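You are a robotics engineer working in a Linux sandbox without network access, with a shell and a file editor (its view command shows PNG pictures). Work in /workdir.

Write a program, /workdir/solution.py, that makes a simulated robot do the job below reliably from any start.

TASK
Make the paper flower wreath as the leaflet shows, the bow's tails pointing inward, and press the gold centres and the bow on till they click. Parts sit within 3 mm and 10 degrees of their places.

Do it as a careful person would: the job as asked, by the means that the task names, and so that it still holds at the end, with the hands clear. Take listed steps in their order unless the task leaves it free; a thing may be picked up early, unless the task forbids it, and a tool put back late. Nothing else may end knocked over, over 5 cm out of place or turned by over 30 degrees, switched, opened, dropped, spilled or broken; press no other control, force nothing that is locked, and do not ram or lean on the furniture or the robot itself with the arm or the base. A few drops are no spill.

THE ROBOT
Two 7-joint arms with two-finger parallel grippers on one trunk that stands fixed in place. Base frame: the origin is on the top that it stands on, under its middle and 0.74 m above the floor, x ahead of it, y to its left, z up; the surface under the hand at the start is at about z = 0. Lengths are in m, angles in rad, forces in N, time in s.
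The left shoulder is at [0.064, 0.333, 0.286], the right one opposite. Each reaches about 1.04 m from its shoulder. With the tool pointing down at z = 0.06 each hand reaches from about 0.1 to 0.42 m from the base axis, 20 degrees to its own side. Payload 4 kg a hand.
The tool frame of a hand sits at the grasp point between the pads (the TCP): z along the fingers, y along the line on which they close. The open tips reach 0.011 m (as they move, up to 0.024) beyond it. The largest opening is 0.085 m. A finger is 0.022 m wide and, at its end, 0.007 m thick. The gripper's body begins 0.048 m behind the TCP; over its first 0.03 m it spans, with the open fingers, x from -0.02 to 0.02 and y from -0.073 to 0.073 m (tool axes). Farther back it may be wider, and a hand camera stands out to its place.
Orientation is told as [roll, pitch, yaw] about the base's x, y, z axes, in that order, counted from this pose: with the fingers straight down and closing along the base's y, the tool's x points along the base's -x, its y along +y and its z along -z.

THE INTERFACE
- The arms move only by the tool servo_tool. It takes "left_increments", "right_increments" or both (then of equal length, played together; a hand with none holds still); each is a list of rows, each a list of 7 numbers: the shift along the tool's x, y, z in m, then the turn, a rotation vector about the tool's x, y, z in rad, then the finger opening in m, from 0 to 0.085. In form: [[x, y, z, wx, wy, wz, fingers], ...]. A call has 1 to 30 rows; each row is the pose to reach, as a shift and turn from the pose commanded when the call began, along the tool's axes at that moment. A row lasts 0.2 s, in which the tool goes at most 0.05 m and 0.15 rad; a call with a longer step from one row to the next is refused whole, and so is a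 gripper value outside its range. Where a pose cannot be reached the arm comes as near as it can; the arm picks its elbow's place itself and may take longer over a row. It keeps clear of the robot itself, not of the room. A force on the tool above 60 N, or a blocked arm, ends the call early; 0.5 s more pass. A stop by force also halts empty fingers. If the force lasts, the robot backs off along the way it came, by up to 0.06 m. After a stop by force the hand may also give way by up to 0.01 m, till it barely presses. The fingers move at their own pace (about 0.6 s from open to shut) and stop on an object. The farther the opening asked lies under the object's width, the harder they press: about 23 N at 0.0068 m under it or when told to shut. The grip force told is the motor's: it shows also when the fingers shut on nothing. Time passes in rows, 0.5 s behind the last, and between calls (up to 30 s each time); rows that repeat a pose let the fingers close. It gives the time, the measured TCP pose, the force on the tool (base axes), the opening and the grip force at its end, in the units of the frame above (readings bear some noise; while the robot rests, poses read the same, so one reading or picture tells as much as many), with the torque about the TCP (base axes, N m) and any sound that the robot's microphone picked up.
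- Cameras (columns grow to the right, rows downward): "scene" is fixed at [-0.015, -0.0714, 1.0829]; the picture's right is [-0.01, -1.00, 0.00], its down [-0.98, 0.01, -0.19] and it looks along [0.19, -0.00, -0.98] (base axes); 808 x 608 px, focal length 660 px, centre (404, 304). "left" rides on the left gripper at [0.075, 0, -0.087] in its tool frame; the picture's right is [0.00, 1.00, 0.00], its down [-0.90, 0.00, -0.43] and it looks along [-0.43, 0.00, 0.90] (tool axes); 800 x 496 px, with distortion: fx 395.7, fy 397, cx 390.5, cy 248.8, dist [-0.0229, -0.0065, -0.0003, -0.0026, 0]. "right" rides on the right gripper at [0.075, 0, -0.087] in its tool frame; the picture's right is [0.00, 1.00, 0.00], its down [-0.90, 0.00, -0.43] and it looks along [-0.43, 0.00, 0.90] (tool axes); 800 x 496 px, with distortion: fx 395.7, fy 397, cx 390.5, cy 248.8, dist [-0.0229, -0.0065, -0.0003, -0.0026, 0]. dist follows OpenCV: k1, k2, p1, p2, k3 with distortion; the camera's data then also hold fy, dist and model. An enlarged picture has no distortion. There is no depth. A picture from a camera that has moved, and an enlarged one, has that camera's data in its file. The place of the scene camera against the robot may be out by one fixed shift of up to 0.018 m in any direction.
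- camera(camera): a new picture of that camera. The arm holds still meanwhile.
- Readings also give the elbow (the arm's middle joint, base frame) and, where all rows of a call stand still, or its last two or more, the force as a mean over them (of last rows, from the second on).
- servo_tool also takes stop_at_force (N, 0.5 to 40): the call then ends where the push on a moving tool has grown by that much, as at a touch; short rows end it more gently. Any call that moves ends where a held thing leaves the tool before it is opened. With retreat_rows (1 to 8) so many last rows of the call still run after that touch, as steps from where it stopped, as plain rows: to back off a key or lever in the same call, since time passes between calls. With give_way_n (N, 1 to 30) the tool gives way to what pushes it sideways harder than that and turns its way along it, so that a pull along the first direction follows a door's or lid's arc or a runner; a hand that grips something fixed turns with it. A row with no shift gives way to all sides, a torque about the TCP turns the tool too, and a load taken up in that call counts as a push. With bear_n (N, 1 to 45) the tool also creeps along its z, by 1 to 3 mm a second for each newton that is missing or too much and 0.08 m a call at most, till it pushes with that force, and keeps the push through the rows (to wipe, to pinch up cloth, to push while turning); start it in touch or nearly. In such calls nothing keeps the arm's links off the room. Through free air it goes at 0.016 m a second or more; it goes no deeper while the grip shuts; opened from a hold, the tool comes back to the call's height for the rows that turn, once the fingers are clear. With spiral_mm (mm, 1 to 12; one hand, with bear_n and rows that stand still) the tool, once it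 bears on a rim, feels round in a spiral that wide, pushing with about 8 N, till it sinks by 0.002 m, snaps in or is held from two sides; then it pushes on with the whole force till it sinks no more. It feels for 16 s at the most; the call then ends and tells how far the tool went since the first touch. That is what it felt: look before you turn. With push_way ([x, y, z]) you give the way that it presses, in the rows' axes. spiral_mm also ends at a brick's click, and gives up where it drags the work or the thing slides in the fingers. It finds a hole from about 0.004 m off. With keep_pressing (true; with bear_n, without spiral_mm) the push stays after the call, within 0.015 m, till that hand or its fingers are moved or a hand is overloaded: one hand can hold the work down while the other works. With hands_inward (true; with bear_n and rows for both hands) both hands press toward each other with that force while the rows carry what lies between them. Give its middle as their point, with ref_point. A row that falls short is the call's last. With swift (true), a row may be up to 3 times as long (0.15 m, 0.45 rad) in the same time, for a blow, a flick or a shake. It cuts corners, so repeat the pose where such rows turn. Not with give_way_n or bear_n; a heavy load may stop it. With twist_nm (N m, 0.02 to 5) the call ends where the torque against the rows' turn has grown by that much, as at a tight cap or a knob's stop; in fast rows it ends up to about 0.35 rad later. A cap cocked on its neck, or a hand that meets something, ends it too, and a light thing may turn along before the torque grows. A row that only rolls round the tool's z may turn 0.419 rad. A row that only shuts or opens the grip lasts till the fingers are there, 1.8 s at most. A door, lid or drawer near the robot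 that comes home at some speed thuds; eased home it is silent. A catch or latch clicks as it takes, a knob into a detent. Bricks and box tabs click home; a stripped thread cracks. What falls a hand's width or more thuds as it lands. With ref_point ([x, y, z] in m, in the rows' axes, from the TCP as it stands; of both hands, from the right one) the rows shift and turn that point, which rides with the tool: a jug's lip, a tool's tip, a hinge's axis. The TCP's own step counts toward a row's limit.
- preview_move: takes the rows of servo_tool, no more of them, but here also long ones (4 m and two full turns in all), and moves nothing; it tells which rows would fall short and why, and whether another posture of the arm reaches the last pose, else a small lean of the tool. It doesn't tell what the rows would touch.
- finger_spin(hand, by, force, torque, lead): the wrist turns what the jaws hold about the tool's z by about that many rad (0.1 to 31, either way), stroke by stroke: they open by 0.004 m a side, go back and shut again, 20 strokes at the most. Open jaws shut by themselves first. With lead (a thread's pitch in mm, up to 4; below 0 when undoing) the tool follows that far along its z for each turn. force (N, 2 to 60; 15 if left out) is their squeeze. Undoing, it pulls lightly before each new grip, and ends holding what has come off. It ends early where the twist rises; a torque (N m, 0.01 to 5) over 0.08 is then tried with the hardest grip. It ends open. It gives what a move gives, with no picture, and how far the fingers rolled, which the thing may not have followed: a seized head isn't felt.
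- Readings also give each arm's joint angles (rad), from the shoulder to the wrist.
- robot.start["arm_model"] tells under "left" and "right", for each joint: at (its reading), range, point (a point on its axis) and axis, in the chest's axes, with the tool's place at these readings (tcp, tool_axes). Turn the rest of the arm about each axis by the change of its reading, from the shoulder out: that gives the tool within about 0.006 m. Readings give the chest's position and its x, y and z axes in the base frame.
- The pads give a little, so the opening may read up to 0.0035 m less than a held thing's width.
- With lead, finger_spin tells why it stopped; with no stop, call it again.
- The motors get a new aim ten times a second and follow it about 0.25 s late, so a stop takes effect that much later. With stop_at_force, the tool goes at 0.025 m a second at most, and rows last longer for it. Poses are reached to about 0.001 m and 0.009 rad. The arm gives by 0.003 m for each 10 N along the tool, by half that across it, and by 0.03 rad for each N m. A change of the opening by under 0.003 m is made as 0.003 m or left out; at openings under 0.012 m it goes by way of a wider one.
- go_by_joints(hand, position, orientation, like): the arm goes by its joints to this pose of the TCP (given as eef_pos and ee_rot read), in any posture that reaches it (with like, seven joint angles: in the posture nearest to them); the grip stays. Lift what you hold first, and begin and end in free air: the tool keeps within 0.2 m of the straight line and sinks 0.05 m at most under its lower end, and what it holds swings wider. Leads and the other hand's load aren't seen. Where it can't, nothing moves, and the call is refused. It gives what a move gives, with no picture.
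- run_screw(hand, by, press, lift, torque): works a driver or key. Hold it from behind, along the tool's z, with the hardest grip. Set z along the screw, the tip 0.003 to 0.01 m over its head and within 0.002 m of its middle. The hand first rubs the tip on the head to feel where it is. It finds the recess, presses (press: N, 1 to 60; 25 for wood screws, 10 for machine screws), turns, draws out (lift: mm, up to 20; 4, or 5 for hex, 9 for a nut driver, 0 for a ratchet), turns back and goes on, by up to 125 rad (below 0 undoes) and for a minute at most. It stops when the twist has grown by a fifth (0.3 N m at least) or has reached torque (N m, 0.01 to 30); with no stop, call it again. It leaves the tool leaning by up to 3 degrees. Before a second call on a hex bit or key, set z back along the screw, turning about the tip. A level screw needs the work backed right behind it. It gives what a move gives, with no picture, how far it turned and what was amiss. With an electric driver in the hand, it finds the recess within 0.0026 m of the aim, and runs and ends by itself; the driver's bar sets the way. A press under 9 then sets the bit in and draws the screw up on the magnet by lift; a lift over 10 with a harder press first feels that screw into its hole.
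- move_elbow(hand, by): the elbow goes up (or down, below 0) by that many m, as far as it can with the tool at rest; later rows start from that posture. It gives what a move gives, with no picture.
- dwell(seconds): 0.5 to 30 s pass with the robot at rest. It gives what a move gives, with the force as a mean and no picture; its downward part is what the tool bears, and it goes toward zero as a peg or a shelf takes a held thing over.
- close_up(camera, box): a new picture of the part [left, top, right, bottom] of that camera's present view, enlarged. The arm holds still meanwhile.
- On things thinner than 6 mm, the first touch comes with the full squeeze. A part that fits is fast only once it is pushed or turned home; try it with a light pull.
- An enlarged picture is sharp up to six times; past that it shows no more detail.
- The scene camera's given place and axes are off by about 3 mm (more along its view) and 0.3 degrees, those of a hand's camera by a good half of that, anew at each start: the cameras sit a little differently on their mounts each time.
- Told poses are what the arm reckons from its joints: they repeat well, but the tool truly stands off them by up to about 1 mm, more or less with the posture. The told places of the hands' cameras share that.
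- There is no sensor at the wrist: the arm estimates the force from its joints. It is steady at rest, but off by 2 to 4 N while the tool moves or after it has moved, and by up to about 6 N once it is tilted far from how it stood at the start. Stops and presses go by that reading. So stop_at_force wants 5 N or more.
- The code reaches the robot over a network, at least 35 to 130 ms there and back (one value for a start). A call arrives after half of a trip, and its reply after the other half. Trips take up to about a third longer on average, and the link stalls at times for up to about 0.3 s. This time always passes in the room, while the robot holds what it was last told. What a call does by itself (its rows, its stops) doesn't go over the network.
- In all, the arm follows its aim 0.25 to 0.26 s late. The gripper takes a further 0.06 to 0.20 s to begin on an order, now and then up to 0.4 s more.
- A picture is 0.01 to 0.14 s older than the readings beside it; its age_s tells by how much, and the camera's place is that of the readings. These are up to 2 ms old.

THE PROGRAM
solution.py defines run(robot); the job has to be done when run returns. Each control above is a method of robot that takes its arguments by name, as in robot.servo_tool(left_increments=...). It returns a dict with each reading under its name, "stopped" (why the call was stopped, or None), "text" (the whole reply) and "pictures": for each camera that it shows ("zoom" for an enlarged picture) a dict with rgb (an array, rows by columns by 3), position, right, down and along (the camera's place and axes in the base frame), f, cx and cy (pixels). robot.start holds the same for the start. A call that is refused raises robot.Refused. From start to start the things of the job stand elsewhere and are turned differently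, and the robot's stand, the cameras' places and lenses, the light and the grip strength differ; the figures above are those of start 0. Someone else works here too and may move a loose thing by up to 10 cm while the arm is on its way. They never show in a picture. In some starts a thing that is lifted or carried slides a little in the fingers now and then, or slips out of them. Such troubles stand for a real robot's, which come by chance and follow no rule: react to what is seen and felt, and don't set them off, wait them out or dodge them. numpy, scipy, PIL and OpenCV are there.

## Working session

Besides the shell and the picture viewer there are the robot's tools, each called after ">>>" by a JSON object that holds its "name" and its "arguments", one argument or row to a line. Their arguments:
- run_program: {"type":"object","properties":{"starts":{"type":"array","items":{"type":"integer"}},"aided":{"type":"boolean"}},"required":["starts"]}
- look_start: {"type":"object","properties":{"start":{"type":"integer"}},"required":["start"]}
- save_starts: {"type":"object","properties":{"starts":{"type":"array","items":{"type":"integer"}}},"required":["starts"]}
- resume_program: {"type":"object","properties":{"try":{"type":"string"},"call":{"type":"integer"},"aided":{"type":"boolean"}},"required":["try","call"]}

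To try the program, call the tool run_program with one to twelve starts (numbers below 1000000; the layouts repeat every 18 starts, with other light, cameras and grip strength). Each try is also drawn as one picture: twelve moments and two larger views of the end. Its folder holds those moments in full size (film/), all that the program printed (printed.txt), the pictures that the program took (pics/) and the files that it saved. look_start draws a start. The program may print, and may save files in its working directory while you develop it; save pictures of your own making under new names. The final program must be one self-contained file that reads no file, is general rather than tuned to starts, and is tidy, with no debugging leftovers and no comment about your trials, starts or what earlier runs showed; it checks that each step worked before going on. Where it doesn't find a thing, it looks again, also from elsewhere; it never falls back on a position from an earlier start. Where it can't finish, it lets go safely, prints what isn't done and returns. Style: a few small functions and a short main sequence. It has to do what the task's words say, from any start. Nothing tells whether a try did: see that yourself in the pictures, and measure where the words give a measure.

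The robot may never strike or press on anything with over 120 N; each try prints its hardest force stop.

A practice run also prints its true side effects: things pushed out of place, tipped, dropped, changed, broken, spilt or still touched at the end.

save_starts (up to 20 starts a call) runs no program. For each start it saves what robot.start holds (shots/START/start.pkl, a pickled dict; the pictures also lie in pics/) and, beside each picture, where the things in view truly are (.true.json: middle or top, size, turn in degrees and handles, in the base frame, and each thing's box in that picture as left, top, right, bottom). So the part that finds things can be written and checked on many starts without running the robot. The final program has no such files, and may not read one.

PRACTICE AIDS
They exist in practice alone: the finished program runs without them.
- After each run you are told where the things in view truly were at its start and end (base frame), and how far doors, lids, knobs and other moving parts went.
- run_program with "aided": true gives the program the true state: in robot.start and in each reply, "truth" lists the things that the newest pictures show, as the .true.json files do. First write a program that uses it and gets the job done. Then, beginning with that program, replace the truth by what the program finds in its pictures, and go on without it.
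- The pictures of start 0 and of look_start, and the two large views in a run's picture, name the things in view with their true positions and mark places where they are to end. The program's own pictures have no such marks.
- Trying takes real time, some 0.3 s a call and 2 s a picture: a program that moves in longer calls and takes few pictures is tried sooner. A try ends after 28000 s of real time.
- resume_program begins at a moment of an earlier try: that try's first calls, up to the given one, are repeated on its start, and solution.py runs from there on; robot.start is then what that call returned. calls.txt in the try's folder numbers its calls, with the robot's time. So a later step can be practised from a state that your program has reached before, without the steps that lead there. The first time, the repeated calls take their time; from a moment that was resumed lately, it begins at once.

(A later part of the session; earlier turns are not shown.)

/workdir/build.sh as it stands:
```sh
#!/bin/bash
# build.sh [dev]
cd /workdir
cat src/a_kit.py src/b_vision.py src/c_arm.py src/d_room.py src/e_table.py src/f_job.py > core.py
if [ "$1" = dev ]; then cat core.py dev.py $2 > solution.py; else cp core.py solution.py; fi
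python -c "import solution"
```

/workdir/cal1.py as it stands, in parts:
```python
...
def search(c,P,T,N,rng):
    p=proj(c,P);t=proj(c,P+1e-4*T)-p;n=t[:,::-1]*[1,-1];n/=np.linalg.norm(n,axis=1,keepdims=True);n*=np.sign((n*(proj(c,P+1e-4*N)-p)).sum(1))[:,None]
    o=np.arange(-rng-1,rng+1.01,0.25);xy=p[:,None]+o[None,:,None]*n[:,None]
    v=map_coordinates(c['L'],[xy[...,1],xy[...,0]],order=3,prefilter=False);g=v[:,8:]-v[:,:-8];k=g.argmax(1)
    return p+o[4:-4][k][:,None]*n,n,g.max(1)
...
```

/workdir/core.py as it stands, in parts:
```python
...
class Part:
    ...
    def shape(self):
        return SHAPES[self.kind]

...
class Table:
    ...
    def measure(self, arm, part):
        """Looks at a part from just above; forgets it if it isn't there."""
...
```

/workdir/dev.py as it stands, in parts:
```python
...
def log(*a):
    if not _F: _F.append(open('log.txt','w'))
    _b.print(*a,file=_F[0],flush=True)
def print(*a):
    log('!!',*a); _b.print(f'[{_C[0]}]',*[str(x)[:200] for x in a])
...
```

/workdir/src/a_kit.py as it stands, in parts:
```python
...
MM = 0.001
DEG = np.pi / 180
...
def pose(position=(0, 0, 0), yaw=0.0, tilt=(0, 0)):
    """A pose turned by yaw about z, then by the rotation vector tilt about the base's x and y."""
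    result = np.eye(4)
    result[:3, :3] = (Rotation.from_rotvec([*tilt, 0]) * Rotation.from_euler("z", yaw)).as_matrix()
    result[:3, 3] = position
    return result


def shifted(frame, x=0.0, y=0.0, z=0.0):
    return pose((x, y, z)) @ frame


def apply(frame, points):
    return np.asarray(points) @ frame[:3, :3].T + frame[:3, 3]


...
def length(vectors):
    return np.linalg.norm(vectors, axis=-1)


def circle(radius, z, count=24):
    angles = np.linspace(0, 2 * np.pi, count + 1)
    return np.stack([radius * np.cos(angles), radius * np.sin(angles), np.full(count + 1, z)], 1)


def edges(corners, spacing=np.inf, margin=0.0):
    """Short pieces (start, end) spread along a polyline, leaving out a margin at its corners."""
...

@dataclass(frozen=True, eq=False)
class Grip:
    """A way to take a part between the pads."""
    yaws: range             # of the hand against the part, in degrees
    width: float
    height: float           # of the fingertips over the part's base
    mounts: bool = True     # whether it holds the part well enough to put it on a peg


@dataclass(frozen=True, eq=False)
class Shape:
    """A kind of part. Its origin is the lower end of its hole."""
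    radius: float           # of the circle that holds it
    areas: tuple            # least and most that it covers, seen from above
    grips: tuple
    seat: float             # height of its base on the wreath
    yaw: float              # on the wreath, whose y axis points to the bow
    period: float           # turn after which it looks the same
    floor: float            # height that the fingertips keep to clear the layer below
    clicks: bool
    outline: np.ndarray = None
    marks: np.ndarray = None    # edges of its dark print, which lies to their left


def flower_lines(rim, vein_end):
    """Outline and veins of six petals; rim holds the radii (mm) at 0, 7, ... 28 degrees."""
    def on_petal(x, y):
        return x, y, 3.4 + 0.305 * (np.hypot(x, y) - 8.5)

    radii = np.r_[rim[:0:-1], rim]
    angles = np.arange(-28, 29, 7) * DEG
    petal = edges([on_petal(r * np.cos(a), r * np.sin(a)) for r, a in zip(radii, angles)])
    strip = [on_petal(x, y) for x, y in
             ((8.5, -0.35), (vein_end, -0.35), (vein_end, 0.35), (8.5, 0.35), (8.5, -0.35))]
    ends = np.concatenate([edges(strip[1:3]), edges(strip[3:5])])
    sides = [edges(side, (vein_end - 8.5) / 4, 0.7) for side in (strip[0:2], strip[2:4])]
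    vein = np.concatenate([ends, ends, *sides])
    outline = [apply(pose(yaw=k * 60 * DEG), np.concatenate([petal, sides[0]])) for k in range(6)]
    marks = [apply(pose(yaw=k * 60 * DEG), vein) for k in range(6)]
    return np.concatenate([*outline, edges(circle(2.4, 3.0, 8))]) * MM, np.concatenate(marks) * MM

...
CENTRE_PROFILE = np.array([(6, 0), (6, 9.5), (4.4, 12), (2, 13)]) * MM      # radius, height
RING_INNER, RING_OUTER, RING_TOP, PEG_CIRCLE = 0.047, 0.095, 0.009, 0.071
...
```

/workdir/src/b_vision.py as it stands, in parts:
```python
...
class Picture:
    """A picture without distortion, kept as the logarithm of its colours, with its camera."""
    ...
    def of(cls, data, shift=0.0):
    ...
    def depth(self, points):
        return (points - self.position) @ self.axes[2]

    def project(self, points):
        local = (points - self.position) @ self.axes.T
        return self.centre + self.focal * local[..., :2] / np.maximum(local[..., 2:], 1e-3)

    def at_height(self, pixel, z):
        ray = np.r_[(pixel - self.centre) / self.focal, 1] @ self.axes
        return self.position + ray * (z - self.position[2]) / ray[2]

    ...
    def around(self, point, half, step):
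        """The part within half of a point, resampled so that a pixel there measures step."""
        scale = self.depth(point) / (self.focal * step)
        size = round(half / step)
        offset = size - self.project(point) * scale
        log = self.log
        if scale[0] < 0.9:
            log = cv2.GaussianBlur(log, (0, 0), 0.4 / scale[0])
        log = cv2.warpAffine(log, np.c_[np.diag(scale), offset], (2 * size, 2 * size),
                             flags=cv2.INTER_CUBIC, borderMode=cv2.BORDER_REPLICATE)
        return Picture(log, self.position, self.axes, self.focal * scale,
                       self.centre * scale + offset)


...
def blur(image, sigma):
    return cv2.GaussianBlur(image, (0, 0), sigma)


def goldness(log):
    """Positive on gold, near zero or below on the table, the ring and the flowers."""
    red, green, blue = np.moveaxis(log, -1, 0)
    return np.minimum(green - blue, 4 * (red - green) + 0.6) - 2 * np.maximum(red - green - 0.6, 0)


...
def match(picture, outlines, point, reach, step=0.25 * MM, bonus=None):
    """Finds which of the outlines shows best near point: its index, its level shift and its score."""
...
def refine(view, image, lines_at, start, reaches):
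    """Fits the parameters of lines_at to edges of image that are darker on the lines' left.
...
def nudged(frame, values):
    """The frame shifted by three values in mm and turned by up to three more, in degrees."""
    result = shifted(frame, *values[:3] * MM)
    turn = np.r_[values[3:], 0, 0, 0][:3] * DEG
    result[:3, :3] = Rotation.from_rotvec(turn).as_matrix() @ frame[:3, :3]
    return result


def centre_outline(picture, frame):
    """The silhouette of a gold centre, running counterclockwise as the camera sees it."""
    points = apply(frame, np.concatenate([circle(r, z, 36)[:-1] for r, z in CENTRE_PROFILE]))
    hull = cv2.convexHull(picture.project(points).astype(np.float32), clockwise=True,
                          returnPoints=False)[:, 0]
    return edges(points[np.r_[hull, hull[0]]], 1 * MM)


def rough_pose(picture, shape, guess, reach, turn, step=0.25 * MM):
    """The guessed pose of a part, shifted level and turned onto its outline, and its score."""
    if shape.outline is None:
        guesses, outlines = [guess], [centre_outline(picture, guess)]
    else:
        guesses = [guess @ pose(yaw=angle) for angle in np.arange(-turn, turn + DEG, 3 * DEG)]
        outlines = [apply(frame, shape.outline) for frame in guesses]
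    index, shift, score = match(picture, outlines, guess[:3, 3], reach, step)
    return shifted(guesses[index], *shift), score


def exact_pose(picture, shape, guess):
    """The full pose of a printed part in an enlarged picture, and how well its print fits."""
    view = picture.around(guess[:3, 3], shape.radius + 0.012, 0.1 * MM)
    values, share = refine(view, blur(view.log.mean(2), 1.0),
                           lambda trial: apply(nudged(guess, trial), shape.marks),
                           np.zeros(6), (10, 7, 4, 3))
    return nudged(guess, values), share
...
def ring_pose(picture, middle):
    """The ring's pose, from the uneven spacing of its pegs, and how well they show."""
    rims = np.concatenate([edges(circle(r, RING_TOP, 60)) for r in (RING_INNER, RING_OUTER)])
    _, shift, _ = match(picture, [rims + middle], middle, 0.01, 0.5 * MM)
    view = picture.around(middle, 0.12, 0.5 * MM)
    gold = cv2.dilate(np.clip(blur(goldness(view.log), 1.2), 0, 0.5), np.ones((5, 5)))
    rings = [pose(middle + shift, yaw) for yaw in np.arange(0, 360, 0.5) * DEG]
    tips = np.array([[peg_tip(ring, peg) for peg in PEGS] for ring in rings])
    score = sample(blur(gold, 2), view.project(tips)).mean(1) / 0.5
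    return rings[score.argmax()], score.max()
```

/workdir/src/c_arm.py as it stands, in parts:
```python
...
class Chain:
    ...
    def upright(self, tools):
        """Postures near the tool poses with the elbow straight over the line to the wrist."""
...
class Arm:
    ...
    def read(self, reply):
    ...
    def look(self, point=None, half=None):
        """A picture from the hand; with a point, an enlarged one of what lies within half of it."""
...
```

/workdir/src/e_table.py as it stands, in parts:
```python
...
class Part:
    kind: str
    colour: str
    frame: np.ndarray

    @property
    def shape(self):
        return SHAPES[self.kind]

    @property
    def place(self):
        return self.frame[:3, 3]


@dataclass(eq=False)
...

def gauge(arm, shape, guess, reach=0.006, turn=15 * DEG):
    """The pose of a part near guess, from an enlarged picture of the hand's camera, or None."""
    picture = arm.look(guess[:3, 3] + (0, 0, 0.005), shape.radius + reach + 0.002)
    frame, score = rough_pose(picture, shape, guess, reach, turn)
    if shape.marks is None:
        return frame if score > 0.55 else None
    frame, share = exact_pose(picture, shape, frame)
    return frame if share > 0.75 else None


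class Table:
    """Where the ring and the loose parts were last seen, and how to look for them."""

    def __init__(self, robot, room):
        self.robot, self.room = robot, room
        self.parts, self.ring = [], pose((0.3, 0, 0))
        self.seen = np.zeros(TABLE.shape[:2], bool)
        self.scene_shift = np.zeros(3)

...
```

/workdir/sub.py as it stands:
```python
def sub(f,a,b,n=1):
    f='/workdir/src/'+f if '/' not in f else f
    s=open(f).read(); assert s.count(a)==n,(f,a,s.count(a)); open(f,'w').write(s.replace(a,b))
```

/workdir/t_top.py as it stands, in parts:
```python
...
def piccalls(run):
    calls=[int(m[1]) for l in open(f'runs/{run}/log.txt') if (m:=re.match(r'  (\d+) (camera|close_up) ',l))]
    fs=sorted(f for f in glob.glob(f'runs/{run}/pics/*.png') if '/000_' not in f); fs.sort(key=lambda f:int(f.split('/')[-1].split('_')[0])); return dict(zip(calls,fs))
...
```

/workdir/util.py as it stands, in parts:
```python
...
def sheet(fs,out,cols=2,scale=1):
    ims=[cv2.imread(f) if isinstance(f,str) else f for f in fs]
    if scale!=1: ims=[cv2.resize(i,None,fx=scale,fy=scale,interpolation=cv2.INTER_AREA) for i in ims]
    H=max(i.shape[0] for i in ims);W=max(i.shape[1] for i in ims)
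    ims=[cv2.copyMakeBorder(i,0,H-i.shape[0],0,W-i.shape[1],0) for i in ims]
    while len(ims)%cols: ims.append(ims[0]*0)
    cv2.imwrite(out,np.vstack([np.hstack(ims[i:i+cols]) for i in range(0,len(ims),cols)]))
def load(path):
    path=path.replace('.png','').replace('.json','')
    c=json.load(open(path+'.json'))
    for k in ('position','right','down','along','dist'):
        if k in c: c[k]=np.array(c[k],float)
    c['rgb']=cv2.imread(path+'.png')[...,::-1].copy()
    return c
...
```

```bash
cd /workdir && python - <<'EOF'
from sub import sub
s=open('src/a_kit.py').read()
a=s.index('@dataclass(frozen=True, eq=False)\nclass Grip:'); b=s.index('RING_INNER, RING_OUTER')
new='''@dataclass(frozen=True, eq=False)
class Grip:
    """A way to take a part between the pads."""
    yaws: range             # of the hand against the part, in degrees
    width: float
    height: float           # of the fingertips over the part's base
    mounts: bool = False    # whether it holds the part well enough to put it on a peg
    lean: float = 0.0       # of the hand, at best


@dataclass(frozen=True, eq=False)
class Lie:
    """A way in which a part may lie: how it then looks, and how it can be taken."""
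    period: float           # turn after which it looks the same; 0 if it is round
    grips: tuple
    outline: np.ndarray = None
    marks: np.ndarray = None    # edges of its dark print, which lies to their left
    body: np.ndarray = None     # points on it, where its outline depends on the view


@dataclass(frozen=True, eq=False)
class Shape:
    """A kind of part. Its origin is the lower end of its hole."""
    radius: float           # of the circle that holds it
    areas: tuple            # least and most that it covers, seen from above
    seat: float             # height of its base on the wreath
    yaw: float              # on the wreath, whose y axis points to the bow
    floor: float            # height that the fingertips keep to clear the layer below
    clicks: bool
    upright: Lie
    fallen: tuple


def flower_lies(rim, vein_end, flats, tips, height):
    """Six petals with veins on one face; rim holds their radii (mm) at 0, 7, ... 28 degrees."""
    def on_petal(x, y):
        return x, y, 3.4 + 0.305 * (np.hypot(x, y) - 8.5)

    def sixfold(*lines):
        return np.concatenate([apply(pose(yaw=k * 60 * DEG), np.concatenate(lines)) for k in range(6)]) * MM

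    angles = np.arange(-28, 29, 7) * DEG
    petal = edges([on_petal(r * np.cos(a), r * np.sin(a)) for r, a in zip(np.r_[rim[:0:-1], rim], angles)])
    strip = [on_petal(x, y) for x, y in
             ((8.5, -0.35), (vein_end, -0.35), (vein_end, 0.35), (8.5, 0.35), (8.5, -0.35))]
    ends = np.concatenate([edges(strip[1:3]), edges(strip[3:5])])
    sides = [edges(side, (vein_end - 8.5) / 4, 0.7) for side in (strip[0:2], strip[2:4])]
    top = on_petal(rim[0], 0)[2]
    hole, hub = edges(circle(2.4, 3.0, 6))[:1], edges(circle(7.4, top, 18))[:3]
    grips = Grip(range(0, 360, 60), flats, height, True), Grip(range(30, 360, 60), tips, height)
    by_hub = Grip(range(0, 360, 30), 0.0148, (top - 3) * MM, lean=-24 * DEG)
    return (Lie(60 * DEG, grips, sixfold(petal, sides[0], hole), sixfold(ends, ends, *sides)),
            (Lie(60 * DEG, (by_hub,), sixfold(petal * (1, 1, -1) + (0, 0, top + 0.8), hub)),))


def centre_lies():
    """A cylinder with a dome, which may also stand on that dome or lie on its side."""
    body = np.concatenate([circle(r, z, 36)[:-1] for r, z in ((6, 0), (6, 9.5), (4.4, 12), (2, 13))]) * MM
    across = [Grip(range(yaw, 360, 360), 0.0125, 0.002) for yaw in (0, 180)]
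    return (Lie(0, (Grip(range(0, 360, 20), 0.0125, 0.0048, True),), body=body),
            (Lie(0, (Grip(range(0, 360, 20), 0.0125, 0.003),), body=body * (1, 1, -1) + (0, 0, 0.013)),
             Lie(360 * DEG, tuple(across), body=body[:, ::-1] * (-1, 1, 1) + (0.0065, 0, 0.006))))


def bow_lies():
    """Two loops with dark insets and two tails, which point along its -y."""
    inset = edges([(8.4, -1.6, 10.2), (25.5, -7.3, 10.2), (25.5, 8.7, 10.2), (8.4, 1.6, 10.2),
                   (8.4, -1.6, 10.2)], 3, 1) * MM
    loop = edges([(7, -4.4, 10.2), (29, -11.5, 10.2), (29, 13.3, 10.2), (7, 4.8, 10.2)], 4, 3) * MM
    tail = edges([(2.4, -9, 1.4), (9.1, -29.8, 1.4), (13, -23.8, 1.4), (19.9, -25, 1.4),
                  (12.2, -9, 1.4)], 3, 0.5) * MM

    def mirrored(*lines):
        return np.concatenate([*lines, np.concatenate(lines)[:, ::-1] * (-1, 1, 1)])

    grips = Grip(range(0, 360, 180), 0.014, 0.004, True), Grip(range(90, 360, 180), 0.0584, 0.0035)
    by_loops = Grip(range(270, 360, 360), 0.0584, 0.003, lean=-30 * DEG)
    return (Lie(360 * DEG, grips, mirrored(inset, loop, tail), mirrored(inset)),
            (Lie(360 * DEG, (by_loops,), mirrored(loop, tail) * (1, 1, 0) + (0, 0, 0.0115)),))


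SHAPES = {
    "leaf": Shape(0.0285, (1200e-6, 2700e-6), 0.009, 0, 0.011, False,
                  *flower_lies([28.3, 27.4, 25.3, 22.7, 18.7], 23.95, 0.0507, 0.057, 0.004)),
    "large": Shape(0.024, (1120e-6, 2300e-6), 0.012, 30 * DEG, 0.020, False,
                   *flower_lies([23.8, 23.6, 23.2, 21.9, 18.6], 19.94, 0.0452, 0.048, 0.0035)),
    "small": Shape(0.0166, (500e-6, 1120e-6), 0.015, 0, 0.0215, False,
                   *flower_lies([16.6, 16.5, 16.1, 15.3, 13.0], 13.85, 0.0316, 0.0335, 0.0024)),
    "centre": Shape(0.006, (30e-6, 350e-6), 0.018, 0, 0.021, True, *centre_lies()),
    "bow": Shape(0.032, (550e-6, 2000e-6), 0.009, 0, 0.010, True, *bow_lies()),
}

'''
open('src/a_kit.py','w').write(s[:a]+new+s[b:])

sub('b_vision.py','''def centre_outline(picture, frame):
    """The silhouette of a gold centre, running counterclockwise as the camera sees it."""
    points = apply(frame, np.concatenate([circle(r, z, 36)[:-1] for r, z in CENTRE_PROFILE]))
    hull = cv2.convexHull(picture.project(points).astype(np.float32), clockwise=True,
                          returnPoints=False)[:, 0]
    return edges(points[np.r_[hull, hull[0]]], 1 * MM)


def rough_pose(picture, shape, guess, reach, turn, step=0.25 * MM):
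    """The guessed pose of a part, shifted level and turned onto its outline, and its score."""
    if shape.outline is None:
        guesses, outlines = [guess], [centre_outline(picture, guess)]
    else:
        guesses = [guess @ pose(yaw=angle) for angle in np.arange(-turn, turn + DEG, 3 * DEG)]
        outlines = [apply(frame, shape.outline) for frame in guesses]
    index, shift, score = match(picture, outlines, guess[:3, 3], reach, step)
    return shifted(guesses[index], *shift), score


def exact_pose(picture, shape, guess):
    """The full pose of a printed part in an enlarged picture, and how well its print fits."""
    view = picture.around(guess[:3, 3], shape.radius + 0.012, 0.1 * MM)
    values, share = refine(view, blur(view.log.mean(2), 1.0),
                           lambda trial: apply(nudged(guess, trial), shape.marks),
''','''def outline(picture, lie, frame):
    """The edges that a part so placed shows to the camera."""
    if lie.body is None:
        return apply(frame, lie.outline)
    points = apply(frame, lie.body)
    hull = cv2.convexHull(picture.project(points).astype(np.float32), returnPoints=False)[:, 0]
    return edges(points[np.r_[hull, hull[0]]], 1 * MM)


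def rough_pose(picture, lie, guess, reach, turn=np.pi, step=0.5 * MM):
    """The guessed pose of a part, shifted level and turned onto its outline, and its score."""
    turn = min(turn, lie.period / 2)
    guesses = [guess @ pose(yaw=angle) for angle in np.arange(-turn, turn + DEG, 3 * DEG)]
    outlines = [outline(picture, lie, frame) for frame in guesses]
    index, shift, score = match(picture, outlines, guess[:3, 3], reach, step)
    return shifted(guesses[index], *shift), score


def exact_pose(picture, lie, guess):
    """The full pose of a printed part in an enlarged picture, and how well its print fits."""
    view = picture.around(guess[:3, 3], length(lie.marks).max() + 0.016, 0.1 * MM)
    values, share = refine(view, blur(view.log.mean(2), 1.0),
                           lambda trial: apply(nudged(guess, trial), lie.marks),
''')
EOF
./build.sh 2>&1 | tail -3
cat > t_lie.py <<'EOF'
from t_bow import *
import itertools
def meas(run,kinds):
    """pairs (camera call, zoom call, guess) of measure()"""
    L=open(f'runs/{run}/log.txt').read().split('\n'); out=[]; kind=None
    for i,l in enumerate(L):
        m=re.match(r"=== STEP \('(\w+)'",l)
        if m: kind=m[1]
        m=re.match(r'  (\d+) close_up',l)
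        if m and re.match(r'    rough',L[i+1]) and re.match(r'    rough',L[i-1]):
            g=re.search(r'-> \(([^)]*)\) yaw ([-\d.]+) tilt [\d.]+ ([\d.]+)',L[i+1]); out.append((kind,int(m[1]),pose(np.array(g[1].split(','),float)/1e3,float(g[2])*DEG),float(g[3])))
    return [o for o in out if o[0] in kinds]
def lies(kind): return (SHAPES[kind].upright,*SHAPES[kind].fallen)
def scores(run,c,kind,g):
    pc=piccalls(run); w=Picture.of(load(pc[c-1])); z=Picture.of(load(pc[c])); o=[];o2=[]
    for lie in lies(kind):
        f,s=rough_pose(w,lie,g,0.012); f2,s2=rough_pose(z,lie,f,0.003,6*DEG,0.25*MM); o.append(s); o2.append(s2)
    return np.array(o),np.array(o2)
if __name__=='__main__':
    for run in sys.argv[1:]:
        for kind,c,g,s in meas(run,('centre','small','bow','leaf','large')):
            print(run[-7:],kind,c,s,*scores(run,c,kind,g))
EOF
python t_lie.py 012_start7 012_start9 | head -50
```

```text
_start7 leaf 17 0.75 [0.74 0.37] [0.78 0.28]
_start7 leaf 37 0.73 [0.74 0.37] [0.77 0.31]
_start7 leaf 60 0.05 [0.08 0.17] [0.07 0.14]
_start7 leaf 64 0.75 [0.74 0.37] [0.78 0.29]
_start7 large 85 0.8 [0.71 0.4 ] [0.78 0.27]
_start7 large 105 0.83 [0.75 0.44] [0.83 0.28]
_start7 large 125 0.78 [0.72 0.44] [0.78 0.29]
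_start7 small 145 0.81 [0.71 0.52] [0.81 0.44]
_start7 small 157 0.43 [0.45 0.67] [0.44 0.7 ]
_start7 small 163 0.44 [0.45 0.68] [0.46 0.69]
_start7 small 169 0.44 [0.44 0.68] [0.45 0.7 ]
_start7 small 175 0.43 [0.45 0.67] [0.45 0.7 ]
_start7 small 181 0.43 [0.44 0.67] [0.45 0.68]
_start7 small 187 0.43 [0.44 0.67] [0.45 0.68]
_start7 small 193 0.44 [0.44 0.69] [0.45 0.7 ]
_start7 small 199 0.43 [0.44 0.67] [0.45 0.68]
_start7 small 205 0.43 [0.44 0.68] [0.45 0.69]
_start9 leaf 17 0.73 [0.73 0.36] [0.73 0.29]
_start9 leaf 37 0.71 [0.74 0.36] [0.73 0.27]
_start9 leaf 57 0.74 [0.69 0.38] [0.74 0.27]
_start9 large 77 0.78 [0.72 0.47] [0.79 0.29]
_start9 large 97 0.83 [0.78 0.53] [0.85 0.31]
_start9 large 119 0.79 [0.68 0.46] [0.8  0.28]
_start9 large 132 0.83 [0.76 0.45] [0.83 0.27]
_start9 small 152 0.79 [0.66 0.51] [0.78 0.46]
_start9 small 175 0.81 [0.7  0.52] [0.81 0.43]
_start9 small 188 0.83 [0.71 0.55] [0.82 0.51]
_start9 small 211 0.82 [0.69 0.53] [0.82 0.46]
_start9 centre 231 0.85 [0.8  0.78 0.68] [0.85 0.82 0.66]
_start9 centre 256 0.87 [0.87 0.87 0.8 ] [0.87 0.84 0.7 ]
_start9 centre 286 0.79 [0.65 0.65 0.69] [0.79 0.8  0.69]
_start9 bow 313 0.8 [0.79 0.64] [0.79 0.53]
```

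```bash
cd /workdir && cat > t_lie2.py <<'EOF'
from t_lie import *
def fine(z,kind,g,reach=0.003):
    o=[]
    for lie in lies(kind):
        f,s=rough_pose(z,lie,g,reach,np.pi,0.4*MM); f,s1=rough_pose(z,lie,f,0.001,6*DEG,0.25*MM); f,s2=rough_pose(z,lie,f,0.0008,3*DEG,0.08*MM); o.append((s1,s2))
    return np.array(o).T
if __name__=='__main__':
  for run,c,p in (('015_start1',37,(199,-297)),('015_start1',40,(199,-297)),('015_start1',67,(335,72)),('015_start1',70,(335,72)),('013_start1',39,(196,-424))):
    print(run,c,*fine(pic(run,c),'centre',pose((p[0]/1e3,p[1]/1e3,0)),0.008))
  pc=piccalls('016_start1')
  for c in [c for c in pc if c>110 and 'zoom' in pc[c]]:
    print(c,[fine(pic('016_start1',c),'centre',pose((p[0]/1e3,p[1]/1e3,0)),0.008)[1] for p in ((377,147),(288,110))])
  for run in [r[5:] for r in glob.glob('runs/012_*')]:
    print(run,*[fine(pic(run,c),'centre',g)[1] for kind,c,g,s in meas(run,('centre',)) if s>0.4])
EOF
python t_lie2.py
```

```text
015_start1 37 [0. 0. 0.] [0. 0. 0.]
015_start1 40 [0. 0. 0.] [0. 0. 0.]
015_start1 67 [0. 0. 0.] [0. 0. 0.]
015_start1 70 [0. 0. 0.] [0. 0. 0.]
013_start1 39 [0.86 0.87 0.64] [0.84 0.86 0.57]
127 [array([0.29, 0.3 , 0.53]), array([0.02, 0.03, 0.05])]
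130 [array([0.53, 0.57, 0.53]), array([0.09, 0.1 , 0.11])]Traceback (most recent call last):
  File "/workdir/t_lie2.py", line 12, in <module>
    print(c,[fine(pic('016_start1',c),'centre',pose((p[0]/1e3,p[1]/1e3,0)),0.008)[1] for p in ((377,147),(288,110))])
             ~~~~^^^^^^^^^^^^^^^^^^^^^^^^^^^^^^^^^^^^^^^^^^^^^^^^^^^^^^^^^^^^^^^^
  File "/workdir/t_lie2.py", line 5, in fine
    f,s=rough_pose(z,lie,g,reach,np.pi,0.4*MM); f,s1=rough_pose(z,lie,f,0.001,6*DEG,0.25*MM); f,s2=rough_pose(z,lie,f,0.0008,3*DEG,0.08*MM); o.append((s1,s2))
        ~~~~~~~~~~^^^^^^^^^^^^^^^^^^^^^^^^^^^^
  File "<string>", line 342, in rough_pose
  File "<string>", line 277, in match
  File "<string>", line 245, in around
cv2.error: OpenCV(4.12.0) /io/opencv/modules/imgproc/src/smooth.dispatch.cpp:293: error: (-215:Assertion failed) ksize.width > 0 && ksize.width % 2 == 1 && ksize.height > 0 && ksize.height % 2 == 1 in function 'createGaussianKernels'
```

```bash
cd /workdir && python - <<'EOF'
from sub import sub
sub('b_vision.py',"scale = self.depth(point) / (self.focal * step)","scale = max(self.depth(point), 0.02) / (self.focal * step)")
EOF
./build.sh; cat > t_lie2.py <<'EOF'
from t_lie import *
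def fine(z,kind,g,reach=0.003):
    o=[]
    for lie in lies(kind):
        f,s=rough_pose(z,lie,g,reach,np.pi,0.4*MM); f,s1=rough_pose(z,lie,f,0.001,6*DEG,0.25*MM); f,s2=rough_pose(z,lie,f,0.0008,3*DEG,0.08*MM); o.append((s1,s2))
    return np.array(o).T
def goldat(p):
    m=(blur(goldness(p.log),2)>0.4).astype('u1'); n,l,st,c=cv2.connectedComponentsWithStats(m); k=1+st[1:,4].argmax(); return pose(p.at_height(c[k],0.0065)*(1,1,0))
FG=[('015_start1',37),('015_start1',40),('013_start1',39),('015_start1',67),('015_start1',70),('016_start1',127),('016_start1',130),('016_start1',160),('016_start1',163)]
if __name__=='__main__':
  print([c for c,f in piccalls('016_start1').items() if c>110 and 'zoom' in f])
  for run,c in FG:
    if c in piccalls(run): p=pic(run,c); g=goldat(p); print(run,c,g[:2,3]*1e3,*fine(p,'centre',g))
  for run in [r[5:] for r in glob.glob('runs/012_*')]:
    print(run,*[fine(pic(run,c),'centre',g)[1] for kind,c,g,s in meas(run,('centre',)) if s>0.4])
EOF
python t_lie2.py
```

```text
[127, 130, 138, 141, 161, 164]
015_start1 37 [337.13  70.85] [0.79 0.81 0.78] [0.57 0.69 0.73]
015_start1 40 [337.6   71.88] [0.69 0.69 0.8 ] [0.48 0.52 0.71]
013_start1 39 [ 196.77 -424.52] [0.87 0.87 0.64] [0.84 0.86 0.57]
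015_start1 67 [ 199.17 -295.74] [0.45 0.49 0.79] [0.31 0.32 0.74]
015_start1 70 [ 198.71 -296.67] [0.65 0.66 0.72] [0.43 0.46 0.62]
016_start1 127 [374.98 146.09] [0.49 0.48 0.67] [0.29 0.29 0.53]
016_start1 130 [376.75 145.99] [0.68 0.68 0.68] [0.53 0.57 0.54]
016_start1 160 [378.59 145.41] [0.77 0.76 0.8 ] [0.6  0.59 0.62]
016_start1 163 [375.63 146.74] [0.81 0.82 0.8 ] [0.7  0.7  0.67]
012_start14 [0.72 0.78 0.53] [0.69 0.78 0.47] [0.79 0.7  0.61] [0.81 0.71 0.52]
012_start6 [0.78 0.67 0.6 ] [0.77 0.57 0.54] [0.75 0.6  0.54] [0.77 0.68 0.58]
012_start13 [0.86 0.75 0.59] [0.86 0.75 0.61] [0.85 0.74 0.63]
012_start7
012_start9 [0.8  0.75 0.59] [0.84 0.74 0.58] [0.83 0.76 0.63]
012_start15 [0.73 0.81 0.46] [0.75 0.82 0.56] [0.76 0.83 0.62]
012_start11 [0.82 0.73 0.65] [0.83 0.72 0.56] [0.83 0.74 0.45] [0.84 0.72 0.58]
012_start17 [0.81 0.73 0.57] [0.83 0.74 0.55] [0.84 0.75 0.63]
012_start12 [0.77 0.6  0.6 ] [0.75 0.61 0.65] [0.72 0.57 0.63] [0.82 0.71 0.55]
012_start5 [0.8  0.69 0.59] [0.81 0.84 0.65] [0.79 0.83 0.58]
012_start8 [0.83 0.71 0.56] [0.82 0.7  0.57] [0.84 0.71 0.69] [0.78 0.73 0.53]
012_start16
```

```bash
cd /workdir && cat > t_v.py <<'EOF'
from t_lie2 import *
ims=[]
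for run,c in FG[:7]+[('016_start1',161),('016_start1',164),('012_start15',[c for k,c,g,s in meas('012_start15',('centre',))][0])]:
    p=pic(run,c); g=goldat(p); pt=g[:3,3]+(0,0,0.0065); v=p.around(pt,0.013,0.1*MM); im=np.clip(np.exp(v.log)-8,0,255).astype(np.uint8)[...,::-1].copy()
    ray=pt-p.position; cv2.putText(im,f'{run[:3]} {c} el{np.degrees(np.arctan2(length(ray[:2]),-ray[2])):.0f} az{np.degrees(np.arctan2(ray[1],ray[0])):.0f}',(3,14),0,0.5,(255,255,0)); ims.append(im)
sheet(ims,'v/a.png',5)
EOF
python t_v.py
```

```text
(no output)
```

View /workdir/v/a.png

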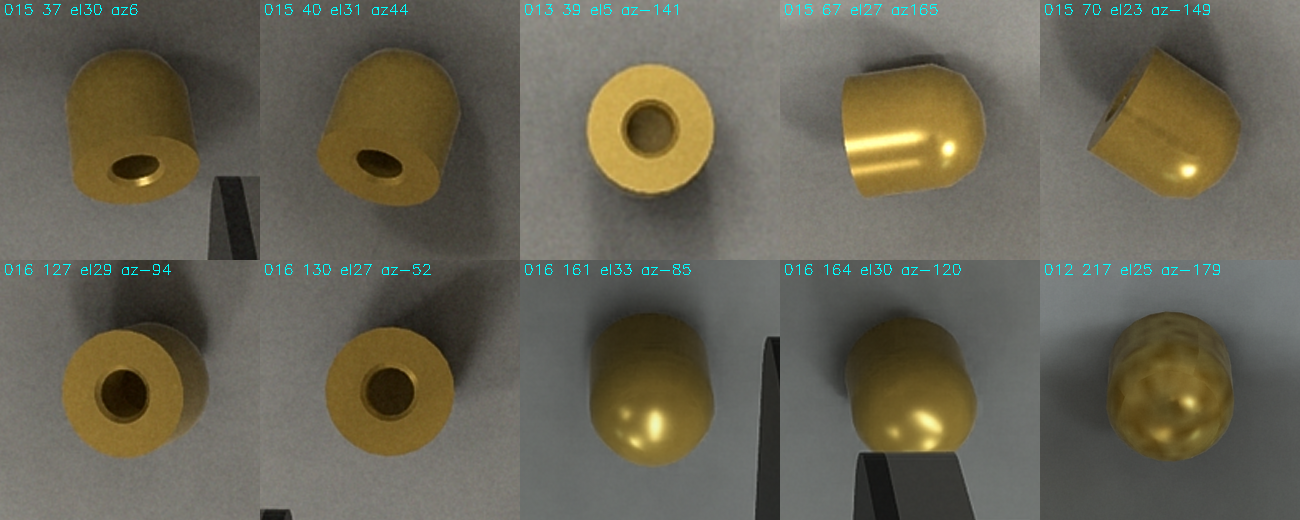

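```bash
cd /workdir && python - <<'EOF'
from sub import sub
s=open('src/a_kit.py').read()
a=s.index('def centre_lies():'); b=s.index('def bow_lies():')
s=s[:a]+'''def centre_lies():
    """A cylinder with a dome; once fallen it rests at any slant, with its hole toward its +x."""
    body = np.concatenate([circle(r, z, 36)[:-1] for r, z in ((6, 0), (6, 9.5), (4.4, 12), (2, 13))]) * MM
    across = tuple(Grip(range(yaw, 360, 360), 0.0125, 0.002) for yaw in (0, 180))
    fallen = []
    for slant in (90, 120, 150, 180):
        frame = pose(tilt=(0, -slant * DEG)) @ pose((0, 0, -0.0065))
        frame = shifted(frame, z=-apply(frame, body)[:, 2].min())
        hole = apply(frame, edges(circle(2.4 * MM, 0, 16)))
        fallen.append(Lie(360 * DEG, across, hole[:0] if slant == 90 else hole, body=apply(frame, body)))
    return Lie(0, (Grip(range(0, 360, 20), 0.0125, 0.0048, True),), hole[:0], body=body), tuple(fallen)


'''+s[b:]
s=s.replace("""    outline: np.ndarray = None
    marks: np.ndarray = None    # edges of its dark print, which lies to their left
    body:""","""    outline: np.ndarray
    marks: np.ndarray = None    # edges of its dark print, which lies to their left
    body:""")
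open('src/a_kit.py','w').write(s)
sub('b_vision.py','''    if lie.body is None:
        return apply(frame, lie.outline)
    points = apply(frame, lie.body)
    hull = cv2.convexHull(picture.project(points).astype(np.float32), returnPoints=False)[:, 0]
    return edges(points[np.r_[hull, hull[0]]], 1 * MM)
''','''    lines = apply(frame, lie.outline)
    if lie.body is None:
        return lines
    points = apply(frame, lie.body)
    hull = cv2.convexHull(picture.project(points).astype(np.float32), returnPoints=False)[:, 0]
    return np.concatenate([lines, edges(points[np.r_[hull, hull[0]]], 1 * MM)])
''')
EOF
./build.sh; cat > t_lie2.py <<'EOF'
from t_lie import *
def fine(z,kind,g,reach=0.004,step=0.15*MM):
    o=[]
    for lie in lies(kind):
        f,s=rough_pose(z,lie,g,reach,np.pi,step); o.append((s,len(outline(z,lie,f))))
    return np.array(o).T
def goldat(p):
    m=(blur(goldness(p.log),2)>0.4).astype('u1'); n,l,st,c=cv2.connectedComponentsWithStats(m); k=1+st[1:,4].argmax(); return pose(p.at_height(c[k],0.0065)*(1,1,0))
FG=[('015_start1',37),('015_start1',40),('013_start1',39),('015_start1',67),('015_start1',70),('016_start1',127),('016_start1',130),('016_start1',161),('016_start1',164)]
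if __name__=='__main__':
  for run,c in FG:
    p=pic(run,c); g=goldat(p); t=time.time() if 0 else 0; print(run,c,*fine(p,'centre',g))
  for run in [r[5:] for r in glob.glob('runs/012_*')]:
    for kind,c,g,s in meas(run,('centre',))[:2]:
      if s>0.4: print(run,*fine(pic(run,c),'centre',g))
EOF
time python t_lie2.py
```

```text
015_start1 37 [0.72 0.77 0.57 0.68 0.64] [56. 62. 72. 78. 72.]
015_start1 40 [0.61 0.76 0.54 0.64 0.5 ] [62. 62. 71. 78. 72.]
013_start1 39 [0.88 0.62 0.54 0.64 0.89] [56. 68. 78. 72. 72.]
015_start1 67 [0.38 0.78 0.61 0.54 0.34] [56. 67. 83. 72. 72.]
015_start1 70 [0.54 0.66 0.53 0.54 0.46] [56. 67. 82. 71. 72.]
016_start1 127 [0.51 0.62 0.52 0.83 0.5 ] [56. 66. 77. 52. 72.]
016_start1 130 [0.62 0.62 0.55 0.85 0.61] [56. 62. 78. 71. 72.]
016_start1 161 [0.89 0.86 0.64 0.59 0.65] [62. 61. 72. 78. 72.]
016_start1 164 [0.77 0.7  0.62 0.56 0.54] [56. 61. 82. 78. 72.]
012_start14 [0.85 0.65 0.58 0.59 0.67] [56. 61. 78. 72. 72.]
012_start6 [0.81 0.75 0.57 0.58 0.58] [56. 61. 76. 71. 72.]
012_start13 [0.86 0.69 0.61 0.67 0.64] [56. 61. 78. 72. 72.]
012_start13 [0.86 0.72 0.63 0.55 0.6 ] [56. 61. 77. 77. 72.]
012_start9 [0.86 0.72 0.61 0.58 0.45] [56. 62. 78. 72. 72.]
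012_start9 [0.87 0.71 0.62 0.61 0.57] [56. 60. 78. 72. 72.]
012_start15 [0.8  0.7  0.65 0.63 0.68] [56. 62. 72. 70. 72.]
012_start15 [0.85 0.72 0.62 0.61 0.73] [56. 60. 78. 71. 72.]
012_start11 [0.83 0.75 0.65 0.56 0.59] [56. 60. 78. 71. 72.]
012_start11 [0.88 0.69 0.59 0.62 0.66] [56. 60. 84. 72. 72.]
012_start17 [0.82 0.69 0.61 0.55 0.64] [56. 61. 76. 72. 72.]
012_start17 [0.87 0.69 0.58 0.54 0.66] [56. 60. 82. 71. 72.]
012_start12 [0.81 0.68 0.59 0.58 0.57] [56. 61. 72. 72. 72.]
012_start12 [0.81 0.75 0.6  0.6  0.57] [56. 62. 71. 78. 72.]
012_start5 [0.85 0.7  0.61 0.58 0.69] [56. 61. 78. 72. 72.]
012_start5 [0.84 0.76 0.66 0.62 0.65] [56. 60. 71. 71. 72.]
012_start8 [0.87 0.64 0.6  0.64 0.65] [56. 61. 84. 72. 72.]
012_start8 [0.87 0.65 0.61 0.63 0.66] [56. 60. 83. 71. 72.]
real	0m26.549s
user	0m26.515s
sys	0m0.191s
```

```bash
cd /workdir && python - <<'EOF'
from sub import sub
sub('e_table.py','''    frame: np.ndarray

    @property
    def shape(self):
        return SHAPES[self.kind]
''','''    frame: np.ndarray
    fallen: Lie = None

    @property
    def shape(self):
        return SHAPES[self.kind]

    @property
    def lie(self):
        return self.fallen or self.shape.upright
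''')
s=open('src/e_table.py').read()
a=s.index('def gauge('); b=s.index('class Table:')
s=s[:a]+'''def gauge(arm, shape, guess, reach=0.006, turn=15 * DEG, fallen=()):
    """The pose of a part near guess in an enlarged picture, and the fallen lie that it shows, if any."""
    picture = arm.look(guess[:3, 3] + (0, 0, 0.005), shape.radius + reach + 0.002)
    printed = shape.upright.marks is not None
    step = 0.25 * MM if printed else 0.15 * MM
    frame, score = rough_pose(picture, shape.upright, guess, reach, turn, step)
    if printed:
        frame, share = exact_pose(picture, shape.upright, frame)
        if share > 0.75:
            return frame, None
    elif score > 0.55:
        score += 0.04       # is the likelier lie
    fits = [(*rough_pose(picture, lie, guess, reach, turn, step), lie) for lie in fallen]
    frame, score, lie = max([(frame, score, None), *fits], key=lambda fit: fit[1])
    return (frame, lie) if score > 0.55 and (lie or not printed) else (None, None)


'''+s[b:]
open('src/e_table.py','w').write(s)
EOF
grep -n "gauge(\|rough_pose(\|shape.period\|shape.grips" src/*.py
```

```text
src/b_vision.py:144:def rough_pose(picture, lie, guess, reach, turn=np.pi, step=0.5 * MM):
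src/e_table.py:31:def gauge(arm, shape, guess, reach=0.006, turn=15 * DEG, fallen=()):
src/e_table.py:36:    frame, score = rough_pose(picture, shape.upright, guess, reach, turn, step)
src/e_table.py:43:    fits = [(*rough_pose(picture, lie, guess, reach, turn, step), lie) for lie in fallen]
src/e_table.py:76:            frame, score = rough_pose(picture, shape, pose(place), 0.01, shape.period / 2, 0.5 * MM)
src/e_table.py:145:        frame, _ = rough_pose(picture, part.shape, part.frame, 0.012, part.shape.period / 2, 0.5 * MM)
src/e_table.py:146:        frame = gauge(arm, part.shape, frame, 0.003, 3 * DEG) if part in self.parts else None
src/f_job.py:18:    for yaw in yaw_of(table.ring) + shape.yaw + np.arange(0, 2 * np.pi - 0.01, shape.period):
src/f_job.py:27:    for rank, grip in enumerate(part.shape.grips):
src/f_job.py:32:            key = round(yaw / DEG) % round(part.shape.period / DEG)
src/f_job.py:79:def regauge(arm):
src/f_job.py:81:    frame = gauge(arm, arm.load.part.shape, arm.tool @ arm.load.hold)
src/f_job.py:99:    first = part.shape.grips[0]
src/f_job.py:139:    regauge(arm)
src/f_job.py:142:    regauge(arm)
src/f_job.py:147:    regauge(arm)
src/f_job.py:190:    frame = gauge(arm, part.shape, part.frame)
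```

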